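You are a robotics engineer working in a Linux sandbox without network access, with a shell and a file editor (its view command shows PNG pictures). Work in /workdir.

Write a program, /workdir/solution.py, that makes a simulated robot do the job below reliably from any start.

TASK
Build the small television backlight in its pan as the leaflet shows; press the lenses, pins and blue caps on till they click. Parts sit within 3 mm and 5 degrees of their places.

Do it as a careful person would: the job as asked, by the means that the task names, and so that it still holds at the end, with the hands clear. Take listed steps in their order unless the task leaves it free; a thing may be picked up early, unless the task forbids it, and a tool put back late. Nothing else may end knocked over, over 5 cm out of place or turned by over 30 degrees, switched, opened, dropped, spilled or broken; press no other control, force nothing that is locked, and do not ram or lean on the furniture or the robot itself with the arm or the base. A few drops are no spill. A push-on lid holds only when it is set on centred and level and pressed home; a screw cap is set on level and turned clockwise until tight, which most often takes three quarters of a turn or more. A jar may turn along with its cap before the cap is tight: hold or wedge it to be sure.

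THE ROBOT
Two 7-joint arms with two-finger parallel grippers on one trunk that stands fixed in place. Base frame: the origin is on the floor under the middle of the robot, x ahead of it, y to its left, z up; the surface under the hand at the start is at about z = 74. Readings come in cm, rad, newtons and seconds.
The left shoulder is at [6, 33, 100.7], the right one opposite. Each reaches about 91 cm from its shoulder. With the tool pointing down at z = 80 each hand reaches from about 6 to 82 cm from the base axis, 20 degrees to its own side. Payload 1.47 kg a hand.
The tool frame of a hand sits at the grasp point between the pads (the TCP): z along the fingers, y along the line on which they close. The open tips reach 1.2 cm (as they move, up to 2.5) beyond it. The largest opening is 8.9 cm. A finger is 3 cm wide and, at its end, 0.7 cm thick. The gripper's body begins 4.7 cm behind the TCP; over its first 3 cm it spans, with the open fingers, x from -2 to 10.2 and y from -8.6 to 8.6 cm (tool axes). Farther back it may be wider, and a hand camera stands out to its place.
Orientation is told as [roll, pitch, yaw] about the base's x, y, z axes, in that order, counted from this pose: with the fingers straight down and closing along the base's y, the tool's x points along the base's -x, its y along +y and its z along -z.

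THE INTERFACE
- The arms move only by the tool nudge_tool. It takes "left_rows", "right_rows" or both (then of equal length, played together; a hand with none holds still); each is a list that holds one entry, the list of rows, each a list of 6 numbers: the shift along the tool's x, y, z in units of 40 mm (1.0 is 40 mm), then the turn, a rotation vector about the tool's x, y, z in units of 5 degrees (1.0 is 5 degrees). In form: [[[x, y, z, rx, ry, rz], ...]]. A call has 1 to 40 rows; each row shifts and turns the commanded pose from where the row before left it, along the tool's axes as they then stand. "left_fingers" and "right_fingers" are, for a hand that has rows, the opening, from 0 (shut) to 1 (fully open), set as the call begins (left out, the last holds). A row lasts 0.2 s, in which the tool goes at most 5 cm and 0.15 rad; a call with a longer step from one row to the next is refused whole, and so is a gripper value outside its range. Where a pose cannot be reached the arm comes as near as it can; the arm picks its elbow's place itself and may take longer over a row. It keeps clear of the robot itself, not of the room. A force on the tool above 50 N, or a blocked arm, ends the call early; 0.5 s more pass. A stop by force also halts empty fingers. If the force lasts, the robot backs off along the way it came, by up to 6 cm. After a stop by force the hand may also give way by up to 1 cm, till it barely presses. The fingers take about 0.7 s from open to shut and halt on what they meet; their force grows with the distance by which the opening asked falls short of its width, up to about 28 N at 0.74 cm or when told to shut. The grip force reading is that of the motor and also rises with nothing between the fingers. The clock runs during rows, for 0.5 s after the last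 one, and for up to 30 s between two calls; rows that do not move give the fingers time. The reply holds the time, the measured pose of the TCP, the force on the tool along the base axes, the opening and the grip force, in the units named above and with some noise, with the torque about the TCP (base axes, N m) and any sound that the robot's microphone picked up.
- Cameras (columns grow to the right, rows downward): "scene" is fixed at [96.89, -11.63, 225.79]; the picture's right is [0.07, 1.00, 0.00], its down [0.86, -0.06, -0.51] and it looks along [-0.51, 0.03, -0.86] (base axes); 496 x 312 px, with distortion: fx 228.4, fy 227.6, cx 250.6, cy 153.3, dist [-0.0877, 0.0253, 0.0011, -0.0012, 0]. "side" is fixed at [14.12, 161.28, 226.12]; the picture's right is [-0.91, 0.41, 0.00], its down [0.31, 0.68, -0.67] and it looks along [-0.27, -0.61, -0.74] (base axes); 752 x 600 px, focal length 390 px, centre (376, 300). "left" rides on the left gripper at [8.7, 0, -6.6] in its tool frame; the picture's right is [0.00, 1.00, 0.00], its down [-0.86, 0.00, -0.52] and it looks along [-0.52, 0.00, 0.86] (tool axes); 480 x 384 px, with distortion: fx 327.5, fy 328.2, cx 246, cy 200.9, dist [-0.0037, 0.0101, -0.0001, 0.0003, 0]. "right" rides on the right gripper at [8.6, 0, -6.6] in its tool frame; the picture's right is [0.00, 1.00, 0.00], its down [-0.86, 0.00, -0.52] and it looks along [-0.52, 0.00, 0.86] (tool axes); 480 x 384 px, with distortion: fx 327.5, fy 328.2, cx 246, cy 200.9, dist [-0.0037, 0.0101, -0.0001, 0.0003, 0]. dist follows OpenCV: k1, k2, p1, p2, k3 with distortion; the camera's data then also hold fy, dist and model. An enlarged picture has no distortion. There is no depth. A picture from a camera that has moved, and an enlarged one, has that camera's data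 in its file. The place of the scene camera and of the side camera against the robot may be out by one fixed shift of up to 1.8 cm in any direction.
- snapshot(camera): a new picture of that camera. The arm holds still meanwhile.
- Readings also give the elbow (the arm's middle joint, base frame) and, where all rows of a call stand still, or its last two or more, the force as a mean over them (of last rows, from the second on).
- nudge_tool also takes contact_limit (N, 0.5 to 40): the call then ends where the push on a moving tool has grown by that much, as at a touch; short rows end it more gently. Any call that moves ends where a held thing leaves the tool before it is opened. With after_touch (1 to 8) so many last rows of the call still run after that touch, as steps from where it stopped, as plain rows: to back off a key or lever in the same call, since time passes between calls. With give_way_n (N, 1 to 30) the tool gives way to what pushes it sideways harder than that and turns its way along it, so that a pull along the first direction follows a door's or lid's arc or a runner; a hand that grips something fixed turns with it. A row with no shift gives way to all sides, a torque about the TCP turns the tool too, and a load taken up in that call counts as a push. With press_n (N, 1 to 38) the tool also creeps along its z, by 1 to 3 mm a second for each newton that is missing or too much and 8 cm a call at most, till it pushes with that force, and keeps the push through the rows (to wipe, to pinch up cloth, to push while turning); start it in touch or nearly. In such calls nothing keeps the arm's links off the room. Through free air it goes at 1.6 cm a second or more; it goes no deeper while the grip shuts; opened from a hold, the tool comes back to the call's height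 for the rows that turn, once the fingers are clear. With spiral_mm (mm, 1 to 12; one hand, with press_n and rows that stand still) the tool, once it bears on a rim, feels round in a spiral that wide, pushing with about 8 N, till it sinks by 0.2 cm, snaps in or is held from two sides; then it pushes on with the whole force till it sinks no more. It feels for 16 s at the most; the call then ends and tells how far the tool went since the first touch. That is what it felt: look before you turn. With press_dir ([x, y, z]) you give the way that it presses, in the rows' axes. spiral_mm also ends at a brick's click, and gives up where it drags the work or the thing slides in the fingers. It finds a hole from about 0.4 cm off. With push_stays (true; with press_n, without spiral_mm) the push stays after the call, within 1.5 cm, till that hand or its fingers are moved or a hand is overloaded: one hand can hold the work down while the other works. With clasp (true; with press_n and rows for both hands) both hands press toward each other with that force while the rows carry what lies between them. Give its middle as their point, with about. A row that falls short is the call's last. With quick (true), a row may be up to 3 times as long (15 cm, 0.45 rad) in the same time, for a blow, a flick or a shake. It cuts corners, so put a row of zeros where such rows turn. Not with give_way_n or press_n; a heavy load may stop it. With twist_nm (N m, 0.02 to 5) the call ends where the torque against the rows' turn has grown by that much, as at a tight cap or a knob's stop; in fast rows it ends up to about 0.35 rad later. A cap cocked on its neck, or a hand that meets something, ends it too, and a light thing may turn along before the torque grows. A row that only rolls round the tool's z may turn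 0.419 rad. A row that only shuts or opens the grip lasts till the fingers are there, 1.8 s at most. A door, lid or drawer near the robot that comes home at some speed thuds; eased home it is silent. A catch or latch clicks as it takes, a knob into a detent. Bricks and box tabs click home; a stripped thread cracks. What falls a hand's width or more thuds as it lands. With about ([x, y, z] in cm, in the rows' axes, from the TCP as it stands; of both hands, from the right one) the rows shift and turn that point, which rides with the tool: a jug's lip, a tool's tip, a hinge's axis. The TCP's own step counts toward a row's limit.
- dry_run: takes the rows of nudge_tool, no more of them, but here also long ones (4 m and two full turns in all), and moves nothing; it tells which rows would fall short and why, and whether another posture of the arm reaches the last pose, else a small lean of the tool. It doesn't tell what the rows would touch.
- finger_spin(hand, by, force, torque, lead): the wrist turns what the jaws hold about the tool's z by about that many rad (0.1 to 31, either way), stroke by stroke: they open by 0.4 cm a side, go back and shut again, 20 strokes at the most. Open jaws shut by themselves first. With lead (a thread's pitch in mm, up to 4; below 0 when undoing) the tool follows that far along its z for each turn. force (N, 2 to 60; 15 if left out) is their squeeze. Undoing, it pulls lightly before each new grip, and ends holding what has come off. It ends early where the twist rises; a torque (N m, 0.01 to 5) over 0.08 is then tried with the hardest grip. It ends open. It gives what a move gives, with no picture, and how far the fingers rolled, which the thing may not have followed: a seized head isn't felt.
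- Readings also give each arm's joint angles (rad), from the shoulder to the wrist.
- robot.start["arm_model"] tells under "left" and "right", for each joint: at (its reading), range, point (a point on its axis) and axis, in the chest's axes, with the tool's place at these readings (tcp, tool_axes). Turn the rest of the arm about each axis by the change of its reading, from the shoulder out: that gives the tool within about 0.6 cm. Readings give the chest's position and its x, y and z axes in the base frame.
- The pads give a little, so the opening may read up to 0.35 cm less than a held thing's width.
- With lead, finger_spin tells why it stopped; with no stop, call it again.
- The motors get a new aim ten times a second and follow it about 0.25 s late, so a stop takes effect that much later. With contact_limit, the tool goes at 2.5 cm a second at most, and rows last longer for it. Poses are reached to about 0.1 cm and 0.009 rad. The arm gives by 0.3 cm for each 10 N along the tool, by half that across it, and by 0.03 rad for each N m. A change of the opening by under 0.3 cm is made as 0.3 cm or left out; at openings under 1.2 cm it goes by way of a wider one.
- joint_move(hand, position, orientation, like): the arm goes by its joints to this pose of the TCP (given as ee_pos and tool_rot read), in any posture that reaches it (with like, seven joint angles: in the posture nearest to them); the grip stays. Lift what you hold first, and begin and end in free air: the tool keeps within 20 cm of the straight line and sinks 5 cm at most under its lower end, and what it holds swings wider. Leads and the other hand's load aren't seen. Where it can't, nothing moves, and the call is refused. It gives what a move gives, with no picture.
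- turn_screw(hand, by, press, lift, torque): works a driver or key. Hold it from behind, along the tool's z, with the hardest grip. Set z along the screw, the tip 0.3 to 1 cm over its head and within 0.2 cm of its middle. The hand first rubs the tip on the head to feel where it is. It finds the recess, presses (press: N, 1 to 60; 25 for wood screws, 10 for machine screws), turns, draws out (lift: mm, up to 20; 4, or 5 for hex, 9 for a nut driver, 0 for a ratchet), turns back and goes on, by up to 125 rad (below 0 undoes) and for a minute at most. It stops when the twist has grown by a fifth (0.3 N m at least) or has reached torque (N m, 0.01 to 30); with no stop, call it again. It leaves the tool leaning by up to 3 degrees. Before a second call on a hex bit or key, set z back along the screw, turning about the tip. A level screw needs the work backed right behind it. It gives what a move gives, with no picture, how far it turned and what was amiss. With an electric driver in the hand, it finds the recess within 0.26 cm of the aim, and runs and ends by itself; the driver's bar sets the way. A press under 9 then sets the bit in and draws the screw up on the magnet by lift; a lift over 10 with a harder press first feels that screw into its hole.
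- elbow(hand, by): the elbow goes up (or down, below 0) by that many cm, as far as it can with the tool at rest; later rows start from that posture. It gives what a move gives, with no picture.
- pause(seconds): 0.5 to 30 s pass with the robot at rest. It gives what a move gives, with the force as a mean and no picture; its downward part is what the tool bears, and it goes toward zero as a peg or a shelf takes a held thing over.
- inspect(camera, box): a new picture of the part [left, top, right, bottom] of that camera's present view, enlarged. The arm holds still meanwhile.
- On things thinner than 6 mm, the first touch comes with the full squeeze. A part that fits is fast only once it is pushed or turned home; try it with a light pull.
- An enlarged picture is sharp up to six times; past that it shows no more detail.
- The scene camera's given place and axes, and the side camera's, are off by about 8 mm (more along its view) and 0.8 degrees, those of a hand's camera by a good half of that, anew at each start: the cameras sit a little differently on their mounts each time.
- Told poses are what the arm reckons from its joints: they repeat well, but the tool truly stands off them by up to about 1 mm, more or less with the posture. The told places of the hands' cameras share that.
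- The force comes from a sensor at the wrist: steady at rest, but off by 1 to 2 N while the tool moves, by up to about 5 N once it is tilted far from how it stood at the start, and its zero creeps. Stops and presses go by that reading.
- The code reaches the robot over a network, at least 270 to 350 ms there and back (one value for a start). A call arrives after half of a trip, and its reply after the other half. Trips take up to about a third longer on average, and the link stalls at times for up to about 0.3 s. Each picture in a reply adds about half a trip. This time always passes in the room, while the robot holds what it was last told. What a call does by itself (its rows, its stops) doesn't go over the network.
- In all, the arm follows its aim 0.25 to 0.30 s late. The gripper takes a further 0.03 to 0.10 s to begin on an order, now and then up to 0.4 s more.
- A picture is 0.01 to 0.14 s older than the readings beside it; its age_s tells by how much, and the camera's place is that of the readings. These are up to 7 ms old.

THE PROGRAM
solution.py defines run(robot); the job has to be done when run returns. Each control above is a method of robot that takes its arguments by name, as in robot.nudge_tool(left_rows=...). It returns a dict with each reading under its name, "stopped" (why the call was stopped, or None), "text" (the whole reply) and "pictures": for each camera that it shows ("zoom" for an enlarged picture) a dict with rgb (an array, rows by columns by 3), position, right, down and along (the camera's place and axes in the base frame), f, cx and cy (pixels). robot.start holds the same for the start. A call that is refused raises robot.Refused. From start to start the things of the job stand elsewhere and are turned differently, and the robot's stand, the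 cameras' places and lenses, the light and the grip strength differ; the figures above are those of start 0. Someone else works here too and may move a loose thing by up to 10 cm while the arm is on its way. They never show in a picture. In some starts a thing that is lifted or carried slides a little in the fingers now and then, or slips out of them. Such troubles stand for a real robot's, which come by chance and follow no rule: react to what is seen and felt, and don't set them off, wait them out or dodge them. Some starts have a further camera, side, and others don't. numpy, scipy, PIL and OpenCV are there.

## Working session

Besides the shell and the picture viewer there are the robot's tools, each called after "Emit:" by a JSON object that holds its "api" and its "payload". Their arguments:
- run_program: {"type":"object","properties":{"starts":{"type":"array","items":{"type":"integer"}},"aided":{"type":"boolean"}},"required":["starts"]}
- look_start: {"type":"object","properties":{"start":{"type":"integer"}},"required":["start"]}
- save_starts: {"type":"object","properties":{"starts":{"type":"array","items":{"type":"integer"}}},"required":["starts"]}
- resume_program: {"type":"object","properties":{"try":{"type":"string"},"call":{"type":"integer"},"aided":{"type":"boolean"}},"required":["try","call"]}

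Start 0 reads:
time: 0.0
left_ee_pos: [42.37, 18.62, 101.96]
left_tool_rot: [-0.004, 0.002, 0.0]
left_force: [0.0, 0.0, 0.0]
left_ft_torque: [0.0, 0.0, 0.0]
left_grip_width: 8.87
left_grasp_force: 0.1
left_joint angles: [0.675, -0.305, -0.265, 2.189, -0.08, 1.248, -2.695]
left_elbow: [3.81, 36.62, 130.21]
right_ee_pos: [43.74, -15.17, 99.22]
right_tool_rot: [0.0, 0.0, 0.0]
right_force: [0.0, 0.0, 0.0]
right_ft_torque: [0.0, 0.0, 0.0]
right_grip_width: 8.87
right_grasp_force: 0.1
right_joint angles: [1.457, -0.328, -0.915, 2.162, -0.278, 1.196, -2.468]
right_elbow: [9.41, -39.81, 129.51]
chest position: [0.02, -0.0, 100.68]
chest axes: [[1.0, -0.0002, 0.0], [0.0002, 1.0, 0.0], [0.0, 0.0, 1.0]]
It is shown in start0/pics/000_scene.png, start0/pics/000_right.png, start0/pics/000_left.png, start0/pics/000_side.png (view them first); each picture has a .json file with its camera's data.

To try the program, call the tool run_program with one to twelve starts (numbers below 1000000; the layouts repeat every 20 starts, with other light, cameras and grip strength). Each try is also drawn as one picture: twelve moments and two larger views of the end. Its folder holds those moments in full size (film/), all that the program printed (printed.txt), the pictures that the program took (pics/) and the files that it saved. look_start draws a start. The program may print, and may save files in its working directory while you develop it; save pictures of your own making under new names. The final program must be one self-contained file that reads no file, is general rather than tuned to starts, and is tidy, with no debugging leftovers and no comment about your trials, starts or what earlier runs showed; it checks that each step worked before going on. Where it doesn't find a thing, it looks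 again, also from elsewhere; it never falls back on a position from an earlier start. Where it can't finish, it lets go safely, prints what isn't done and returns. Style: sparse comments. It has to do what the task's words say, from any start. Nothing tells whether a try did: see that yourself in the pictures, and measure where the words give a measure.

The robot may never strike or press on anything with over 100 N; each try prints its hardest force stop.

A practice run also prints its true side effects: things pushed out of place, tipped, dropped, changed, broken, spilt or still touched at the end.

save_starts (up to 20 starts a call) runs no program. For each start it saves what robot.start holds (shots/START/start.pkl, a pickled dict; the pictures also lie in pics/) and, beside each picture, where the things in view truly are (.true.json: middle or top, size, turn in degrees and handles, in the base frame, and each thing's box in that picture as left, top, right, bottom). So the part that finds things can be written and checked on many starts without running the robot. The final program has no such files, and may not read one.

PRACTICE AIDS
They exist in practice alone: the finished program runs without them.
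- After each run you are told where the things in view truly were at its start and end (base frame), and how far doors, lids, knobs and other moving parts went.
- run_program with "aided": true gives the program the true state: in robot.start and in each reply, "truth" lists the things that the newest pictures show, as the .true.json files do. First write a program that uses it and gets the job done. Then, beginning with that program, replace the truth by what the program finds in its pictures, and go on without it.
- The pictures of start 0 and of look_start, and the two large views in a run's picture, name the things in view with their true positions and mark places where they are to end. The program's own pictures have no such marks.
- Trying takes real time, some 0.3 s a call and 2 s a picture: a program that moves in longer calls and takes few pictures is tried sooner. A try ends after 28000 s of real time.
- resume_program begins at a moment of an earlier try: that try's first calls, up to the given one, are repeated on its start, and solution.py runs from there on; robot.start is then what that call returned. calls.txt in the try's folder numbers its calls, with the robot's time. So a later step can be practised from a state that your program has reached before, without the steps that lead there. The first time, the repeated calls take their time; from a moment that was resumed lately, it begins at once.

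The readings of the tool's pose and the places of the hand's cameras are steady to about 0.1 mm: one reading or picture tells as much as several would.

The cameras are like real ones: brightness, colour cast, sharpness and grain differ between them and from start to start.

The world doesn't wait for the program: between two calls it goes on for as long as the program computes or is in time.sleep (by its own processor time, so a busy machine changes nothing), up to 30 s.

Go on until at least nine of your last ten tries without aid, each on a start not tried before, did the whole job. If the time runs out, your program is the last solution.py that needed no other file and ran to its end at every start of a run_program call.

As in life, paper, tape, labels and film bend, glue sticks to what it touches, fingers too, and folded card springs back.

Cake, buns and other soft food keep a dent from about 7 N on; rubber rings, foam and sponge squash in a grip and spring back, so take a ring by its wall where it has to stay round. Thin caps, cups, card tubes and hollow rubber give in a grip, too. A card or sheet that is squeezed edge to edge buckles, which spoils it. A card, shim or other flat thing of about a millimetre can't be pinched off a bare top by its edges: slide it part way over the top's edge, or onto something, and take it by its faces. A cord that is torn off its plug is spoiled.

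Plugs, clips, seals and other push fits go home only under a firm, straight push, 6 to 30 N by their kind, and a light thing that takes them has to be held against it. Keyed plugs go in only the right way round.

```bash
cd /workdir; ls -laR . | head -50; cat start0/pics/*.json
```

```text
.:
total 16
drwxr-xr-x  4 agent agent 4096 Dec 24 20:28 .
drwxr-xr-x 22 root  root  4096 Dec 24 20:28 ..
drwxr-xr-x  2 agent agent 4096 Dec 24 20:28 pics
drwxr-xr-x  3 agent agent 4096 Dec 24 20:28 start0

./pics:
total 8
drwxr-xr-x 2 agent agent 4096 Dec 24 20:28 .
drwxr-xr-x 4 agent agent 4096 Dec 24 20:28 ..

./start0:
total 12
drwxr-xr-x 3 agent agent 4096 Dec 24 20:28 .
drwxr-xr-x 4 agent agent 4096 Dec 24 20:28 ..
drwxr-xr-x 2 agent agent 4096 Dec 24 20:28 pics

./start0/pics:
total 1392
drwxr-xr-x 2 agent agent   4096 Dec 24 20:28 .
drwxr-xr-x 3 agent agent   4096 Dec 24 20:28 ..
-rw-r--r-- 1 agent agent    273 Jan  1  1970 000_left.json
-rw-r--r-- 1 agent agent 269481 Jan  1  1970 000_left.png
-rw-r--r-- 1 agent agent    273 Jan  1  1970 000_right.json
-rw-r--r-- 1 agent agent 232191 Jan  1  1970 000_right.png
-rw-r--r-- 1 agent agent    274 Jan  1  1970 000_scene.json
-rw-r--r-- 1 agent agent 246309 Jan  1  1970 000_scene.png
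-rw-r--r-- 1 agent agent    197 Jan  1  1970 000_side.json
-rw-r--r-- 1 agent agent 646893 Jan  1  1970 000_side.png
{"position": [33.71, 18.73, 108.59], "right": [-0.0002, 1.0, -0.0035], "down": [0.8568, 0.002, 0.5158], "along": [0.5158, -0.0028, -0.8568], "f": 327.5, "cx": 246.0, "cy": 200.9, "fy": 328.2, "dist": [-0.0037, 0.0101, -0.0001, 0.0003, 0], "model": "radial", "age_s": 0.082}{"position": [35.08, -15.15, 105.83], "right": [-0.0003, 1.0, 0.0001], "down": [0.8559, 0.0003, 0.5171], "along": [0.5171, 0.0002, -0.8559], "f": 327.5, "cx": 246.0, "cy": 200.9, "fy": 328.2, "dist": [-0.0037, 0.0101, -0.0001, 0.0003, 0], "model": "radial", "age_s": 0.088}{"position": [96.89, -11.63, 225.79], "right": [0.0661, 0.9978, 0.0], "down": [0.859, -0.0569, -0.5088], "along": [-0.5077, 0.0336, -0.8609], "f": 228.4, "cx": 250.6, "cy": 153.3, "fy": 227.6, "dist": [-0.0877, 0.0253, 0.0011, -0.0012, 0], "model": "radial", "age_s": 0.084}{"position": [14.12, 161.28, 226.12], "right": [-0.9119, 0.4104, 0.0], "down": [0.3053, 0.6783, -0.6684], "along": [-0.2743, -0.6095, -0.7438], "f": 390.4, "cx": 376.0, "cy": 300.0, "age_s": 0.096}
```

View /workdir/start0/pics/000_scene.png

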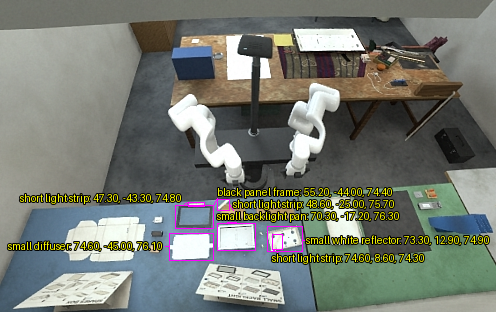

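View /workdir/start0/pics/000_right.png

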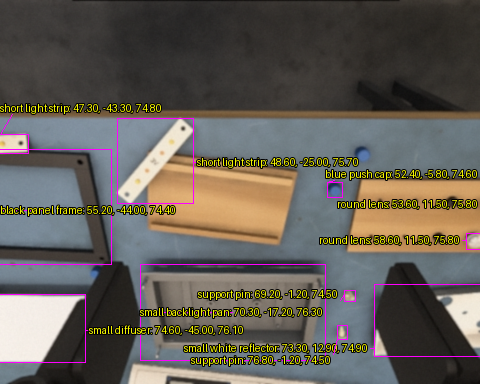

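View /workdir/start0/pics/000_left.png

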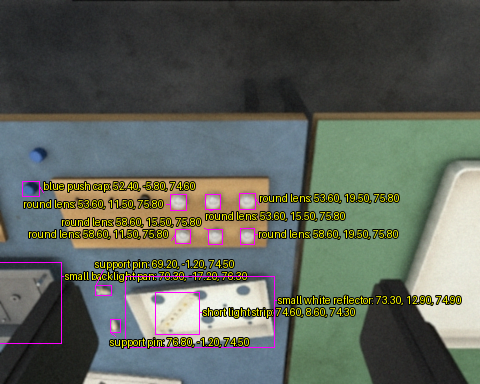

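View /workdir/start0/pics/000_side.png

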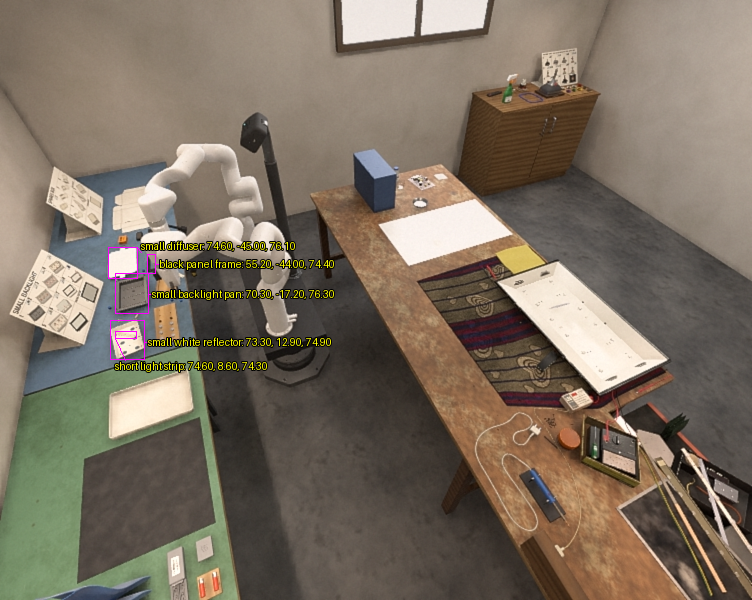

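Emit:
{"api": "save_starts", "payload": {"starts": [0,1,2,3,4,5,6,7,8,9,10,11,12,13,14,15,16,17,18,19]}}

```text
shots/0: start.pkl, pics/000_scene.true.json, pics/000_right.true.json, pics/000_left.true.json, pics/000_side.true.json
shots/1: start.pkl, pics/000_scene.true.json, pics/000_right.true.json, pics/000_left.true.json, pics/000_side.true.json
shots/2: start.pkl, pics/000_scene.true.json, pics/000_right.true.json, pics/000_left.true.json, pics/000_side.true.json
shots/3: start.pkl, pics/000_scene.true.json, pics/000_right.true.json, pics/000_left.true.json, pics/000_side.true.json
shots/4: start.pkl, pics/000_scene.true.json, pics/000_right.true.json, pics/000_left.true.json, pics/000_side.true.json
shots/5: start.pkl, pics/000_scene.true.json, pics/000_right.true.json, pics/000_left.true.json, pics/000_side.true.json
shots/6: start.pkl, pics/000_scene.true.json, pics/000_right.true.json, pics/000_left.true.json, pics/000_side.true.json
shots/7: start.pkl, pics/000_scene.true.json, pics/000_right.true.json, pics/000_left.true.json, pics/000_side.true.json
shots/8: start.pkl, pics/000_scene.true.json, pics/000_right.true.json, pics/000_left.true.json, pics/000_side.true.json
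shots/9: start.pkl, pics/000_scene.true.json, pics/000_right.true.json, pics/000_left.true.json, pics/000_side.true.json
shots/10: start.pkl, pics/000_scene.true.json, pics/000_right.true.json, pics/000_left.true.json, pics/000_side.true.json
shots/11: start.pkl, pics/000_scene.true.json, pics/000_right.true.json, pics/000_left.true.json, pics/000_side.true.json
shots/12: start.pkl, pics/000_scene.true.json, pics/000_right.true.json, pics/000_left.true.json, pics/000_side.true.json
shots/13: start.pkl, pics/000_scene.true.json, pics/000_right.true.json, pics/000_left.true.json, pics/000_side.true.json
shots/14: start.pkl, pics/000_scene.true.json, pics/000_right.true.json, pics/000_left.true.json, pics/000_side.true.json
shots/15: start.pkl, pics/000_scene.true.json, pics/000_right.true.json, pics/000_left.true.json, pics/000_side.true.json
shots/16: start.pkl, pics/000_scene.true.json, pics/000_right.true.json, pics/000_left.true.json, pics/000_side.true.json
shots/17: start.pkl, pics/000_scene.true.json, pics/000_right.true.json, pics/000_left.true.json, pics/000_side.true.json
shots/18: start.pkl, pics/000_scene.true.json, pics/000_right.true.json, pics/000_left.true.json, pics/000_side.true.json
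shots/19: start.pkl, pics/000_scene.true.json, pics/000_right.true.json, pics/000_left.true.json, pics/000_side.true.json
```

```bash
cd /workdir; ls -R shots | head -40; nproc; free -g; python3 -c "import cv2, scipy, numpy, sys; print(cv2.__version__, scipy.__version__, numpy.__version__, sys.version)"; pip list 2>/dev/null
```

```text
shots:
0
1
10
11
12
13
14
15
16
17
18
19
2
3
4
5
6
7
8
9

shots/0:
pics
start.pkl

shots/0/pics:
000_left.json
000_left.png
000_left.true.json
000_right.json
000_right.png
000_right.true.json
000_scene.json
000_scene.png
000_scene.true.json
000_side.json
000_side.png
000_side.true.json

2
               total        used        free      shared  buff/cache   available
Mem:               3           0           3           0           0           3
Swap:              0           0           0
4.12.0 1.16.1 2.3.5 3.13.15 (main, Aug  5 2026, 12:25:43) [GCC 15.3.0]
```

```bash
cd /workdir; cat shots/0/pics/000_scene.true.json; echo; echo; cat shots/0/pics/000_right.true.json; echo; echo; cat shots/0/pics/000_left.true.json; python3 -c "
import pickle
d=pickle.load(open('shots/0/start.pkl','rb'))
for k,v in d.items():
    if k=='pictures':
        for c,p in v.items(): print(c,{a:(b if a!='rgb' else b.shape) for a,b in p.items()})
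    else: print(k,repr(v))
"
```

```text
{"time_s": 0.0, "things": [{"name": "small backlight pan", "centre": [70.3, -17.2, 76.3], "size": [22.6, 14.6, 4.7], "yaw": -91.0, "tilt": 0, "foot_top_z": [74.0, 78.7], "box": [217, 223, 255, 250]}, {"name": "short light strip", "centre": [48.6, -25.0, 75.7], "size": [1.8, 10.2, 0.3], "yaw": 49.0, "tilt": 20, "foot_top_z": [74.0, 77.5], "box": [217, 199, 229, 210]}, {"name": "short light strip", "centre": [47.3, -43.3, 74.8], "size": [1.8, 10.2, 0.3], "yaw": 4.0, "tilt": 28, "foot_top_z": [74.0, 75.6], "box": [188, 202, 204, 206]}, {"name": "short light strip", "centre": [74.6, 8.6, 74.3], "size": [1.8, 10.2, 0.3], "yaw": 54.0, "tilt": 0, "foot_top_z": [74.1, 74.4], "box": [272, 234, 282, 249]}, {"name": "small white reflector", "centre": [73.3, 12.9, 74.9], "size": [19.7, 11.7, 1.8], "yaw": -82.0, "tilt": 0, "foot_top_z": [74.0, 75.7], "box": [267, 226, 302, 251]}, {"name": "small diffuser", "centre": [74.6, -45.0, 76.1], "size": [26.6, 14.2, 0.2], "yaw": -91.0, "tilt": 0, "foot_top_z": [76.0, 76.2], "box": [169, 233, 213, 260]}, {"name": "black panel frame", "centre": [55.2, -44.0, 74.4], "size": [22.8, 14.8, 0.9], "yaw": -93.0, "tilt": 0, "foot_top_z": [74.0, 74.9], "box": [175, 205, 213, 228]}, {"name": "round lens", "centre": [53.6, 19.5, 75.8], "size": [1.8, 1.8, 0.8], "yaw": -90.0, "tilt": 0, "foot_top_z": [75.4, 76.2]}, {"name": "round lens", "centre": [53.6, 15.5, 75.8], "size": [1.8, 1.8, 0.8], "yaw": -90.0, "tilt": 0, "foot_top_z": [75.4, 76.2]}, {"name": "round lens", "centre": [53.6, 11.5, 75.8], "size": [1.8, 1.8, 0.8], "yaw": -90.0, "tilt": 0, "foot_top_z": [75.4, 76.2]}, {"name": "round lens", "centre": [58.6, 19.5, 75.8], "size": [1.8, 1.8, 0.8], "yaw": -90.0, "tilt": 0, "foot_top_z": [75.4, 76.2]}, {"name": "round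 lens", "centre": [58.6, 15.5, 75.8], "size": [1.8, 1.8, 0.8], "yaw": -90.0, "tilt": 0, "foot_top_z": [75.4, 76.2]}, {"name": "round lens", "centre": [58.6, 11.5, 75.8], "size": [1.8, 1.8, 0.8], "yaw": -90.0, "tilt": 0, "foot_top_z": [75.4, 76.2]}, {"name": "support pin", "centre": [76.8, -1.2, 74.5], "size": [1.4, 1.4, 2.2], "yaw": -139.0, "tilt": 106, "foot_top_z": [73.4, 75.6]}, {"name": "support pin", "centre": [69.2, -1.2, 74.5], "size": [1.4, 1.4, 2.2], "yaw": 14.0, "tilt": 106, "foot_top_z": [73.4, 75.6]}, {"name": "blue push cap", "centre": [52.4, -5.8, 74.6], "size": [1.3, 1.3, 1.2], "yaw": -142.0, "tilt": 0, "foot_top_z": [74.0, 75.2]}]}

{"time_s": 0.0, "things": [{"name": "small backlight pan", "centre": [70.3, -17.2, 76.3], "size": [22.6, 14.6, 4.7], "yaw": -91.0, "tilt": 0, "foot_top_z": [74.0, 78.7], "box": [140, 264, 325, 360]}, {"name": "short light strip", "centre": [48.6, -25.0, 75.7], "size": [1.8, 10.2, 0.3], "yaw": 49.0, "tilt": 20, "foot_top_z": [74.0, 77.5], "box": [117, 118, 193, 203]}, {"name": "short light strip", "centre": [47.3, -43.3, 74.8], "size": [1.8, 10.2, 0.3], "yaw": 4.0, "tilt": 28, "foot_top_z": [74.0, 75.6], "box": [-4, 134, 28, 153]}, {"name": "short light strip", "centre": [74.6, 8.6, 74.3], "size": [1.8, 10.2, 0.3], "yaw": 54.0, "tilt": 0, "foot_top_z": [74.1, 74.4]}, {"name": "small white reflector", "centre": [73.3, 12.9, 74.9], "size": [19.7, 11.7, 1.8], "yaw": -82.0, "tilt": 0, "foot_top_z": [74.0, 75.7], "box": [374, 284, 497, 356]}, {"name": "small diffuser", "centre": [74.6, -45.0, 76.1], "size": [26.6, 14.2, 0.2], "yaw": -91.0, "tilt": 0, "foot_top_z": [76.0, 76.2], "box": [-5, 294, 85, 362]}, {"name": "black panel frame", "centre": [55.2, -44.0, 74.4], "size": [22.8, 14.8, 0.9], "yaw": -93.0, "tilt": 0, "foot_top_z": [74.0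, 74.9], "box": [-4, 149, 111, 264]}, {"name": "round lens", "centre": [53.6, 19.5, 75.8], "size": [1.8, 1.8, 0.8], "yaw": -90.0, "tilt": 0, "foot_top_z": [75.4, 76.2]}, {"name": "round lens", "centre": [53.6, 15.5, 75.8], "size": [1.8, 1.8, 0.8], "yaw": -90.0, "tilt": 0, "foot_top_z": [75.4, 76.2]}, {"name": "round lens", "centre": [53.6, 11.5, 75.8], "size": [1.8, 1.8, 0.8], "yaw": -90.0, "tilt": 0, "foot_top_z": [75.4, 76.2], "box": [481, 197, 497, 213]}, {"name": "round lens", "centre": [58.6, 19.5, 75.8], "size": [1.8, 1.8, 0.8], "yaw": -90.0, "tilt": 0, "foot_top_z": [75.4, 76.2]}, {"name": "round lens", "centre": [58.6, 15.5, 75.8], "size": [1.8, 1.8, 0.8], "yaw": -90.0, "tilt": 0, "foot_top_z": [75.4, 76.2]}, {"name": "round lens", "centre": [58.6, 11.5, 75.8], "size": [1.8, 1.8, 0.8], "yaw": -90.0, "tilt": 0, "foot_top_z": [75.4, 76.2], "box": [466, 233, 485, 249]}, {"name": "support pin", "centre": [76.8, -1.2, 74.5], "size": [1.4, 1.4, 2.2], "yaw": -139.0, "tilt": 106, "foot_top_z": [73.4, 75.6], "box": [337, 325, 347, 339]}, {"name": "support pin", "centre": [69.2, -1.2, 74.5], "size": [1.4, 1.4, 2.2], "yaw": 14.0, "tilt": 106, "foot_top_z": [73.4, 75.6], "box": [344, 290, 355, 301]}, {"name": "blue push cap", "centre": [52.4, -5.8, 74.6], "size": [1.3, 1.3, 1.2], "yaw": -142.0, "tilt": 0, "foot_top_z": [74.0, 75.2], "box": [327, 182, 342, 197]}]}

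{"time_s": 0.0, "things": [{"name": "small backlight pan", "centre": [70.3, -17.2, 76.3], "size": [22.6, 14.6, 4.7], "yaw": -91.0, "tilt": 0, "foot_top_z": [74.0, 78.7], "box": [-5, 262, 61, 343]}, {"name": "short light strip", "centre": [48.6, -25.0, 75.7], "size": [1.8, 10.2, 0.3], "yaw": 49.0, "tilt": 20, "foot_top_z": [74.0, 77.5]}, {"name": "short light strip", "centre": [47.3, -43.3, 74.8], "size": [1.8, 10.2, 0.3], "yaw": 4.0, "tilt": 28, "foot_top_z": [74.0, 75.6]}, {"name": "short light strip", "centre": [74.6, 8.6, 74.3], "size": [1.8, 10.2, 0.3], "yaw": 54.0, "tilt": 0, "foot_top_z": [74.1, 74.4], "box": [155, 292, 199, 334]}, {"name": "small white reflector", "centre": [73.3, 12.9, 74.9], "size": [19.7, 11.7, 1.8], "yaw": -82.0, "tilt": 0, "foot_top_z": [74.0, 75.7], "box": [125, 276, 274, 347]}, {"name": "small diffuser", "centre": [74.6, -45.0, 76.1], "size": [26.6, 14.2, 0.2], "yaw": -91.0, "tilt": 0, "foot_top_z": [76.0, 76.2]}, {"name": "black panel frame", "centre": [55.2, -44.0, 74.4], "size": [22.8, 14.8, 0.9], "yaw": -93.0, "tilt": 0, "foot_top_z": [74.0, 74.9]}, {"name": "round lens", "centre": [53.6, 19.5, 75.8], "size": [1.8, 1.8, 0.8], "yaw": -90.0, "tilt": 0, "foot_top_z": [75.4, 76.2], "box": [239, 193, 255, 209]}, {"name": "round lens", "centre": [53.6, 15.5, 75.8], "size": [1.8, 1.8, 0.8], "yaw": -90.0, "tilt": 0, "foot_top_z": [75.4, 76.2], "box": [205, 194, 220, 209]}, {"name": "round lens", "centre": [53.6, 11.5, 75.8], "size": [1.8, 1.8, 0.8], "yaw": -90.0, "tilt": 0, "foot_top_z": [75.4, 76.2], "box": [170, 194, 186, 210]}, {"name": "round lens", "centre": [58.6, 19.5, 75.8], "size": [1.8, 1.8, 0.8], "yaw": -90.0, "tilt": 0, "foot_top_z": [75.4, 76.2], "box": [240, 228, 254, 244]}, {"name": "round lens", "centre": [58.6, 15.5, 75.8], "size":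 [1.8, 1.8, 0.8], "yaw": -90.0, "tilt": 0, "foot_top_z": [75.4, 76.2], "box": [208, 229, 222, 244]}, {"name": "round lens", "centre": [58.6, 11.5, 75.8], "size": [1.8, 1.8, 0.8], "yaw": -90.0, "tilt": 0, "foot_top_z": [75.4, 76.2], "box": [175, 229, 190, 243]}, {"name": "support pin", "centre": [76.8, -1.2, 74.5], "size": [1.4, 1.4, 2.2], "yaw": -139.0, "tilt": 106, "foot_top_z": [73.4, 75.6], "box": [110, 319, 120, 332]}, {"name": "support pin", "centre": [69.2, -1.2, 74.5], "size": [1.4, 1.4, 2.2], "yaw": 14.0, "tilt": 106, "foot_top_z": [73.4, 75.6], "box": [95, 285, 111, 295]}, {"name": "blue push cap", "centre": [52.4, -5.8, 74.6], "size": [1.3, 1.3, 1.2], "yaw": -142.0, "tilt": 0, "foot_top_z": [74.0, 75.2], "box": [22, 181, 39, 196]}]}stopped None
text 'time: 0.0\nleft_ee_pos: [42.37, 18.62, 101.96]\nleft_tool_rot: [-0.004, 0.002, 0.0]\nleft_force: [0.0, 0.0, 0.0]\nleft_ft_torque: [0.0, 0.0, 0.0]\nleft_grip_width: 8.87\nleft_grasp_force: 0.1\nleft_joint angles: [0.675, -0.305, -0.265, 2.189, -0.08, 1.248, -2.695]\nleft_elbow: [3.81, 36.62, 130.21]\nright_ee_pos: [43.74, -15.17, 99.22]\nright_tool_rot: [0.0, 0.0, 0.0]\nright_force: [0.0, 0.0, 0.0]\nright_ft_torque: [0.0, 0.0, 0.0]\nright_grip_width: 8.87\nright_grasp_force: 0.1\nright_joint angles: [1.457, -0.328, -0.915, 2.162, -0.278, 1.196, -2.468]\nright_elbow: [9.41, -39.81, 129.51]\nchest position: [0.02, -0.0, 100.68]\nchest axes: [[1.0, -0.0002, 0.0], [0.0002, 1.0, 0.0], [0.0, 0.0, 1.0]]'
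time 0.0
left_ee_pos [42.37, 18.62, 101.96]
left_tool_rot [-0.004, 0.002, 0.0]
left_force [0.0, 0.0, 0.0]
left_ft_torque [0.0, 0.0, 0.0]
left_grip_width 8.87
left_grasp_force 0.1
left_joint angles [0.675, -0.305, -0.265, 2.189, -0.08, 1.248, -2.695]
left_elbow [3.81, 36.62, 130.21]
right_ee_pos [43.74, -15.17, 99.22]
right_tool_rot [0.0, 0.0, 0.0]
right_force [0.0, 0.0, 0.0]
right_ft_torque [0.0, 0.0, 0.0]
right_grip_width 8.87
right_grasp_force 0.1
right_joint angles [1.457, -0.328, -0.915, 2.162, -0.278, 1.196, -2.468]
right_elbow [9.41, -39.81, 129.51]
chest position [0.02, -0.0, 100.68]
chest axes [[1.0, -0.0002, 0.0], [0.0002, 1.0, 0.0], [0.0, 0.0, 1.0]]
scene {'position': array([ 96.89, -11.63, 225.79]), 'right': array([0.0661, 0.9978, 0.    ]), 'down': array([ 0.859 , -0.0569, -0.5088]), 'along': array([-0.5077,  0.0336, -0.8609]), 'f': 228.4, 'cx': 250.6, 'cy': 153.3, 'fy': 227.6, 'dist': array([-0.0877,  0.0253,  0.0011, -0.0012,  0.    ]), 'model': 'radial', 'age_s': 0.084, 'rgb': (312, 496, 3)}
right {'position': array([ 35.08, -15.15, 105.83]), 'right': array([-3.e-04,  1.e+00,  1.e-04]), 'down': array([8.559e-01, 3.000e-04, 5.171e-01]), 'along': array([ 5.171e-01,  2.000e-04, -8.559e-01]), 'f': 327.5, 'cx': 246.0, 'cy': 200.9, 'fy': 328.2, 'dist': array([-0.0037,  0.0101, -0.0001,  0.0003,  0.    ]), 'model': 'radial', 'age_s': 0.088, 'rgb': (384, 480, 3)}
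left {'position': array([ 33.71,  18.73, 108.59]), 'right': array([-2.0e-04,  1.0e+00, -3.5e-03]), 'down': array([0.8568, 0.002 , 0.5158]), 'along': array([ 0.5158, -0.0028, -0.8568]), 'f': 327.5, 'cx': 246.0, 'cy': 200.9, 'fy': 328.2, 'dist': array([-0.0037,  0.0101, -0.0001,  0.0003,  0.    ]), 'model': 'radial', 'age_s': 0.082, 'rgb': (384, 480, 3)}
side {'position': array([ 14.12, 161.28, 226.12]), 'right': array([-0.9119,  0.4104,  0.    ]), 'down': array([ 0.3053,  0.6783, -0.6684]), 'along': array([-0.2743, -0.6095, -0.7438]), 'f': 390.4, 'cx': 376.0, 'cy': 300.0, 'age_s': 0.096, 'rgb': (600, 752, 3)}
arm_model {'left': {'at': [0.67614, -0.30491, -0.26599, 2.18934, -0.07994, 1.24808, -2.69426], 'range': [[-3.05433, 3.05433], [-2.02458, 2.05949], [-3.05433, 3.05433], [-0.05236, 3.15905], [-3.05433, 3.05433], [-1.65806, 3.10669], [-3.05433, 3.05433]], 'point': [[6.0, 33.0, 0.0], [6.0, 33.0, 0.0], [-0.86, 38.51, 27.95], [3.77, 36.56, 29.47], [35.53, 22.0, 25.94], [35.53, 22.0, 25.94], [42.37, 18.68, 16.24]], 'axis': [[0.0, 0.0, -1.0], [0.6258, 0.78, 0.0], [0.2342, -0.1879, -0.9539], [0.4082, 0.9095, -0.079], [-0.8547, 0.4111, 0.317], [0.4325, 0.9016, -0.0032], [0.0012, 0.003, 1.0]], 'slides': [False, False, False, False, False, False, False], 'tcp': [42.35, 18.64, 1.26], 'tool_axes': [[-1.0, 0.0, 0.0012], [0.0, 1.0, -0.003], [-0.0012, -0.003, -1.0]]}, 'right': {'at': [1.45665, -0.32742, -0.9142, 2.16316, -0.27716, 1.19555, -2.46859], 'range': [[-3.05433, 3.05433], [-2.02458, 2.05949], [-3.05433, 3.05433], [-0.05236, 3.15905], [-3.05433, 3.05433], [-1.65806, 3.10669], [-3.05433, 3.05433]], 'point': [[6.0, -33.0, 0.0], [6.0, -33.0, 0.0], [4.93, -42.36, 27.74], [9.4, -39.82, 28.77], [37.79, -19.92, 23.18], [37.79, -19.92, 23.18], [43.74, -15.18, 13.49]], 'axis': [[0.0,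 0.0, 1.0], [-0.9935, 0.114, 0.0], [-0.0366, -0.3194, 0.9469], [-0.521, 0.8147, 0.2547], [0.728, 0.5799, -0.3658], [-0.623, 0.7822, 0.0001], [0.0006, 0.0006, -1.0]], 'slides': [False, False, False, False, False, False, False], 'tcp': [43.75, -15.17, -1.49], 'tool_axes': [[-1.0, 0.0004, -0.0006], [0.0004, 1.0, 0.0006], [0.0006, 0.0006, -1.0]]}}
```

```bash
cd /workdir; python3 -c "
import json,glob
for s in range(20):
    seen={}
    for c in ['scene','right','left','side']:
        try: d=json.load(open(f'shots/{s}/pics/000_{c}.true.json'))
        except: continue
        for t in d['things']:
            seen[(t['name'],tuple(t['centre']))]=t
    print('==',s)
    L=[]
    for k,t in seen.items():
        if t['name']=='round lens' and t['tilt']==0: L.append(t['centre']); continue
        print('  ',t['name'],t['centre'],t['yaw'],t['tilt'],t['foot_top_z'])
    print('   lenses',L)
" > alltruth.txt; head -80 alltruth.txt
python3 -c "
from PIL import Image
import numpy as np
ims=[]
for s in range(20):
    im=Image.open(f'/workdir/shots/{s}/pics/000_scene.png').convert('RGB')
    ims.append(im)
W,H=ims[0].size
o=Image.new('RGB',(W*4,H*5))
for i,im in enumerate(ims): o.paste(im,((i%4)*W,(i//4)*H))
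o.save('/workdir/pics/all_scene.png')
"
```

```text
== 0
   small backlight pan [70.3, -17.2, 76.3] -91.0 0 [74.0, 78.7]
   short light strip [48.6, -25.0, 75.7] 49.0 20 [74.0, 77.5]
   short light strip [47.3, -43.3, 74.8] 4.0 28 [74.0, 75.6]
   short light strip [74.6, 8.6, 74.3] 54.0 0 [74.1, 74.4]
   small white reflector [73.3, 12.9, 74.9] -82.0 0 [74.0, 75.7]
   small diffuser [74.6, -45.0, 76.1] -91.0 0 [76.0, 76.2]
   black panel frame [55.2, -44.0, 74.4] -93.0 0 [74.0, 74.9]
   support pin [76.8, -1.2, 74.5] -139.0 106 [73.4, 75.6]
   support pin [69.2, -1.2, 74.5] 14.0 106 [73.4, 75.6]
   blue push cap [52.4, -5.8, 74.6] -142.0 0 [74.0, 75.2]
   lenses [[53.6, 19.5, 75.8], [53.6, 15.5, 75.8], [53.6, 11.5, 75.8], [58.6, 19.5, 75.8], [58.6, 15.5, 75.8], [58.6, 11.5, 75.8]]
== 1
   small backlight pan [69.3, -16.1, 76.3] 90.0 0 [74.0, 78.7]
   short light strip [72.3, 14.9, 75.2] -35.0 11 [74.1, 76.2]
   short light strip [61.0, 9.1, 75.5] 152.0 15 [74.1, 76.9]
   short light strip [49.5, -19.4, 75.8] -33.0 0 [75.6, 75.9]
   small white reflector [69.0, 13.1, 74.9] 179.0 0 [74.0, 75.7]
   small diffuser [73.1, -48.8, 76.1] -84.0 0 [76.0, 76.2]
   black panel frame [54.7, -47.7, 74.4] -94.0 0 [74.0, 74.9]
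   support pin [59.9, -1.0, 74.5] -132.0 106 [73.4, 75.7]
   support pin [59.3, 21.5, 74.5] 159.0 106 [73.3, 75.8]
   blue push cap [44.1, -6.6, 74.6] 28.0 0 [74.0, 75.2]
   lenses [[48.6, 19.5, 75.8], [48.6, 15.5, 75.8], [48.6, 11.5, 75.8], [53.6, 19.5, 75.8], [53.6, 15.5, 75.8], [53.6, 11.5, 75.8]]
== 2
   small backlight pan [70.1, -6.0, 76.3] -90.0 0 [74.0, 78.7]
   short light strip [54.2, -15.1, 75.0] 32.0 0 [74.8, 75.1]
   short light strip [80.0, -9.1, 74.2] -176.0 0 [74.0, 74.3]
   short light strip [53.3, -35.3, 74.8] 91.0 7 [74.0, 75.5]
   small white reflector [76.6, 32.4, 74.9] 87.0 0 [74.0, 75.7]
   small diffuser [77.9, -37.3, 76.1] -83.0 0 [76.0, 76.2]
   black panel frame [56.5, -36.4, 74.4] -93.0 0 [74.0, 74.9]
   support pin [47.0, 1.2, 74.5] 104.0 106 [73.3, 75.8]
   blue push cap [78.4, 10.2, 74.6] -131.0 0 [74.0, 75.2]
   blue push cap [48.6, 18.2, 74.6] 135.0 0 [74.0, 75.2]
   lenses [[53.6, 29.5, 75.8], [53.6, 25.5, 75.8], [53.6, 21.5, 75.8], [58.6, 29.5, 75.8], [58.6, 25.5, 75.8], [58.6, 21.5, 75.8]]
== 3
   small backlight pan [71.7, -7.8, 76.3] -90.0 0 [74.0, 78.7]
   short light strip [53.6, -8.9, 75.6] -109.0 7 [74.8, 76.4]
   short light strip [57.8, -36.1, 74.2] -6.0 0 [74.0, 74.3]
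   short light strip [60.2, -29.3, 74.2] -127.0 0 [74.0, 74.3]
   small white reflector [69.8, 17.1, 74.9] -98.0 0 [74.0, 75.7]
   small diffuser [80.7, -38.1, 76.1] -74.0 0 [76.0, 76.2]
   black panel frame [56.0, -38.0, 74.6] 98.0 1 [74.0, 75.3]
   support pin [48.6, 36.6, 73.5] 146.0 180 [72.4, 74.6]
   support pin [50.1, 13.8, 74.8] 131.0 83 [73.8, 75.7]
   blue push cap [64.7, 30.8, 74.6] 180.0 0 [74.0, 75.2]
   lenses [[53.6, 29.5, 75.8], [53.6, 25.5, 75.8], [53.6, 21.5, 75.8], [58.6, 29.5, 75.8], [58.6, 25.5, 75.8], [58.6, 21.5, 75.8]]
== 4
   small backlight pan [71.3, -10.1, 76.3] -85.0 0 [74.0, 78.7]
   short light strip [66.7, 21.6, 75.6] 145.0 21 [74.1, 77.1]
   short light strip [59.9, -37.2, 74.7] 133.0 7 [74.0, 75.5]
   short light strip [52.7, -24.2, 74.6] 96.0 29 [74.0, 75.2]
   small white reflector [71.8, 17.5, 74.9] -87.0 0 [74.0, 75.8]
   small diffuser [81.3, -36.9, 76.1] -89.0 0 [76.0, 76.2]
   black panel frame [57.9, -42.4, 74.4] -78.0 0 [74.0, 74.9]
   support pin [84.6, -1.6, 74.5] -90.0 106 [73.4, 75.6]
   support pin [48.8, 6.7, 74.5] 113.0 106 [73.3, 75.8]
   blue push cap [84.0, 13.6, 74.6] 170.0 0 [74.0, 75.2]
   lenses [[53.6, 24.5, 75.8], [53.6, 20.5, 75.8], [53.6, 16.5, 75.8], [58.6, 24.5, 75.8], [58.6, 20.5, 75.8], [58.6, 16.5, 75.8]]
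== 5
   small backlight pan [71.8, -12.1, 76.3] -98.0 0 [74.0, 78.7]
   short light strip [57.1, -34.1, 74.2] -9.0 0 [74.0, 74.3]
   short light strip [47.5, -32.5, 74.2] 179.0 0 [74.0, 74.3]
   short light strip [70.4, 13.5, 75.4] -79.0 13 [74.1, 76.7]
   small white reflector [73.5, 17.4, 74.9] -85.0 0 [74.0, 75.7]
   small diffuser [74.5, -42.9, 76.1] -86.0 0 [76.0, 76.2]
   black panel frame [55.8, -38.2, 74.4] -92.0 0 [74.0, 74.9]
   support pin [50.0, 2.7, 74.5] 83.0 106 [73.4, 75.6]
   support pin [48.0, 25.0, 74.5] -129.0 106 [73.3, 75.8]
   blue push cap [63.8, 18.0, 74.6] 173.0 0 [74.0, 75.2]
   lenses [[53.6, 24.5, 75.8], [53.6, 20.5, 75.8], [53.6, 16.5, 75.8], [58.6, 24.5, 75.8], [58.6, 20.5, 75.8], [58.6, 16.5, 75.8]]
== 6
   small backlight pan [69.5, -27.1, 76.3] 92.0 0 [74.0, 78.7]
   short light strip [50.6, -16.8, 74.6] -107.0 13 [74.0, 75.2]
   short light strip [76.4, -5.6, 75.9] -45.0 0 [75.7, 76.1]
   short light strip [47.5, -37.9, 74.2] -171.0 0 [74.0, 74.3]
   small white reflector [73.2, 3.2, 74.9] -95.0 0 [74.0, 75.8]
   small diffuser [74.6, -54.5, 76.1] -90.0 0 [76.0, 76.2]
   black panel frame [57.0, -59.2, 74.4] -75.0 0 [74.0, 74.9]
```

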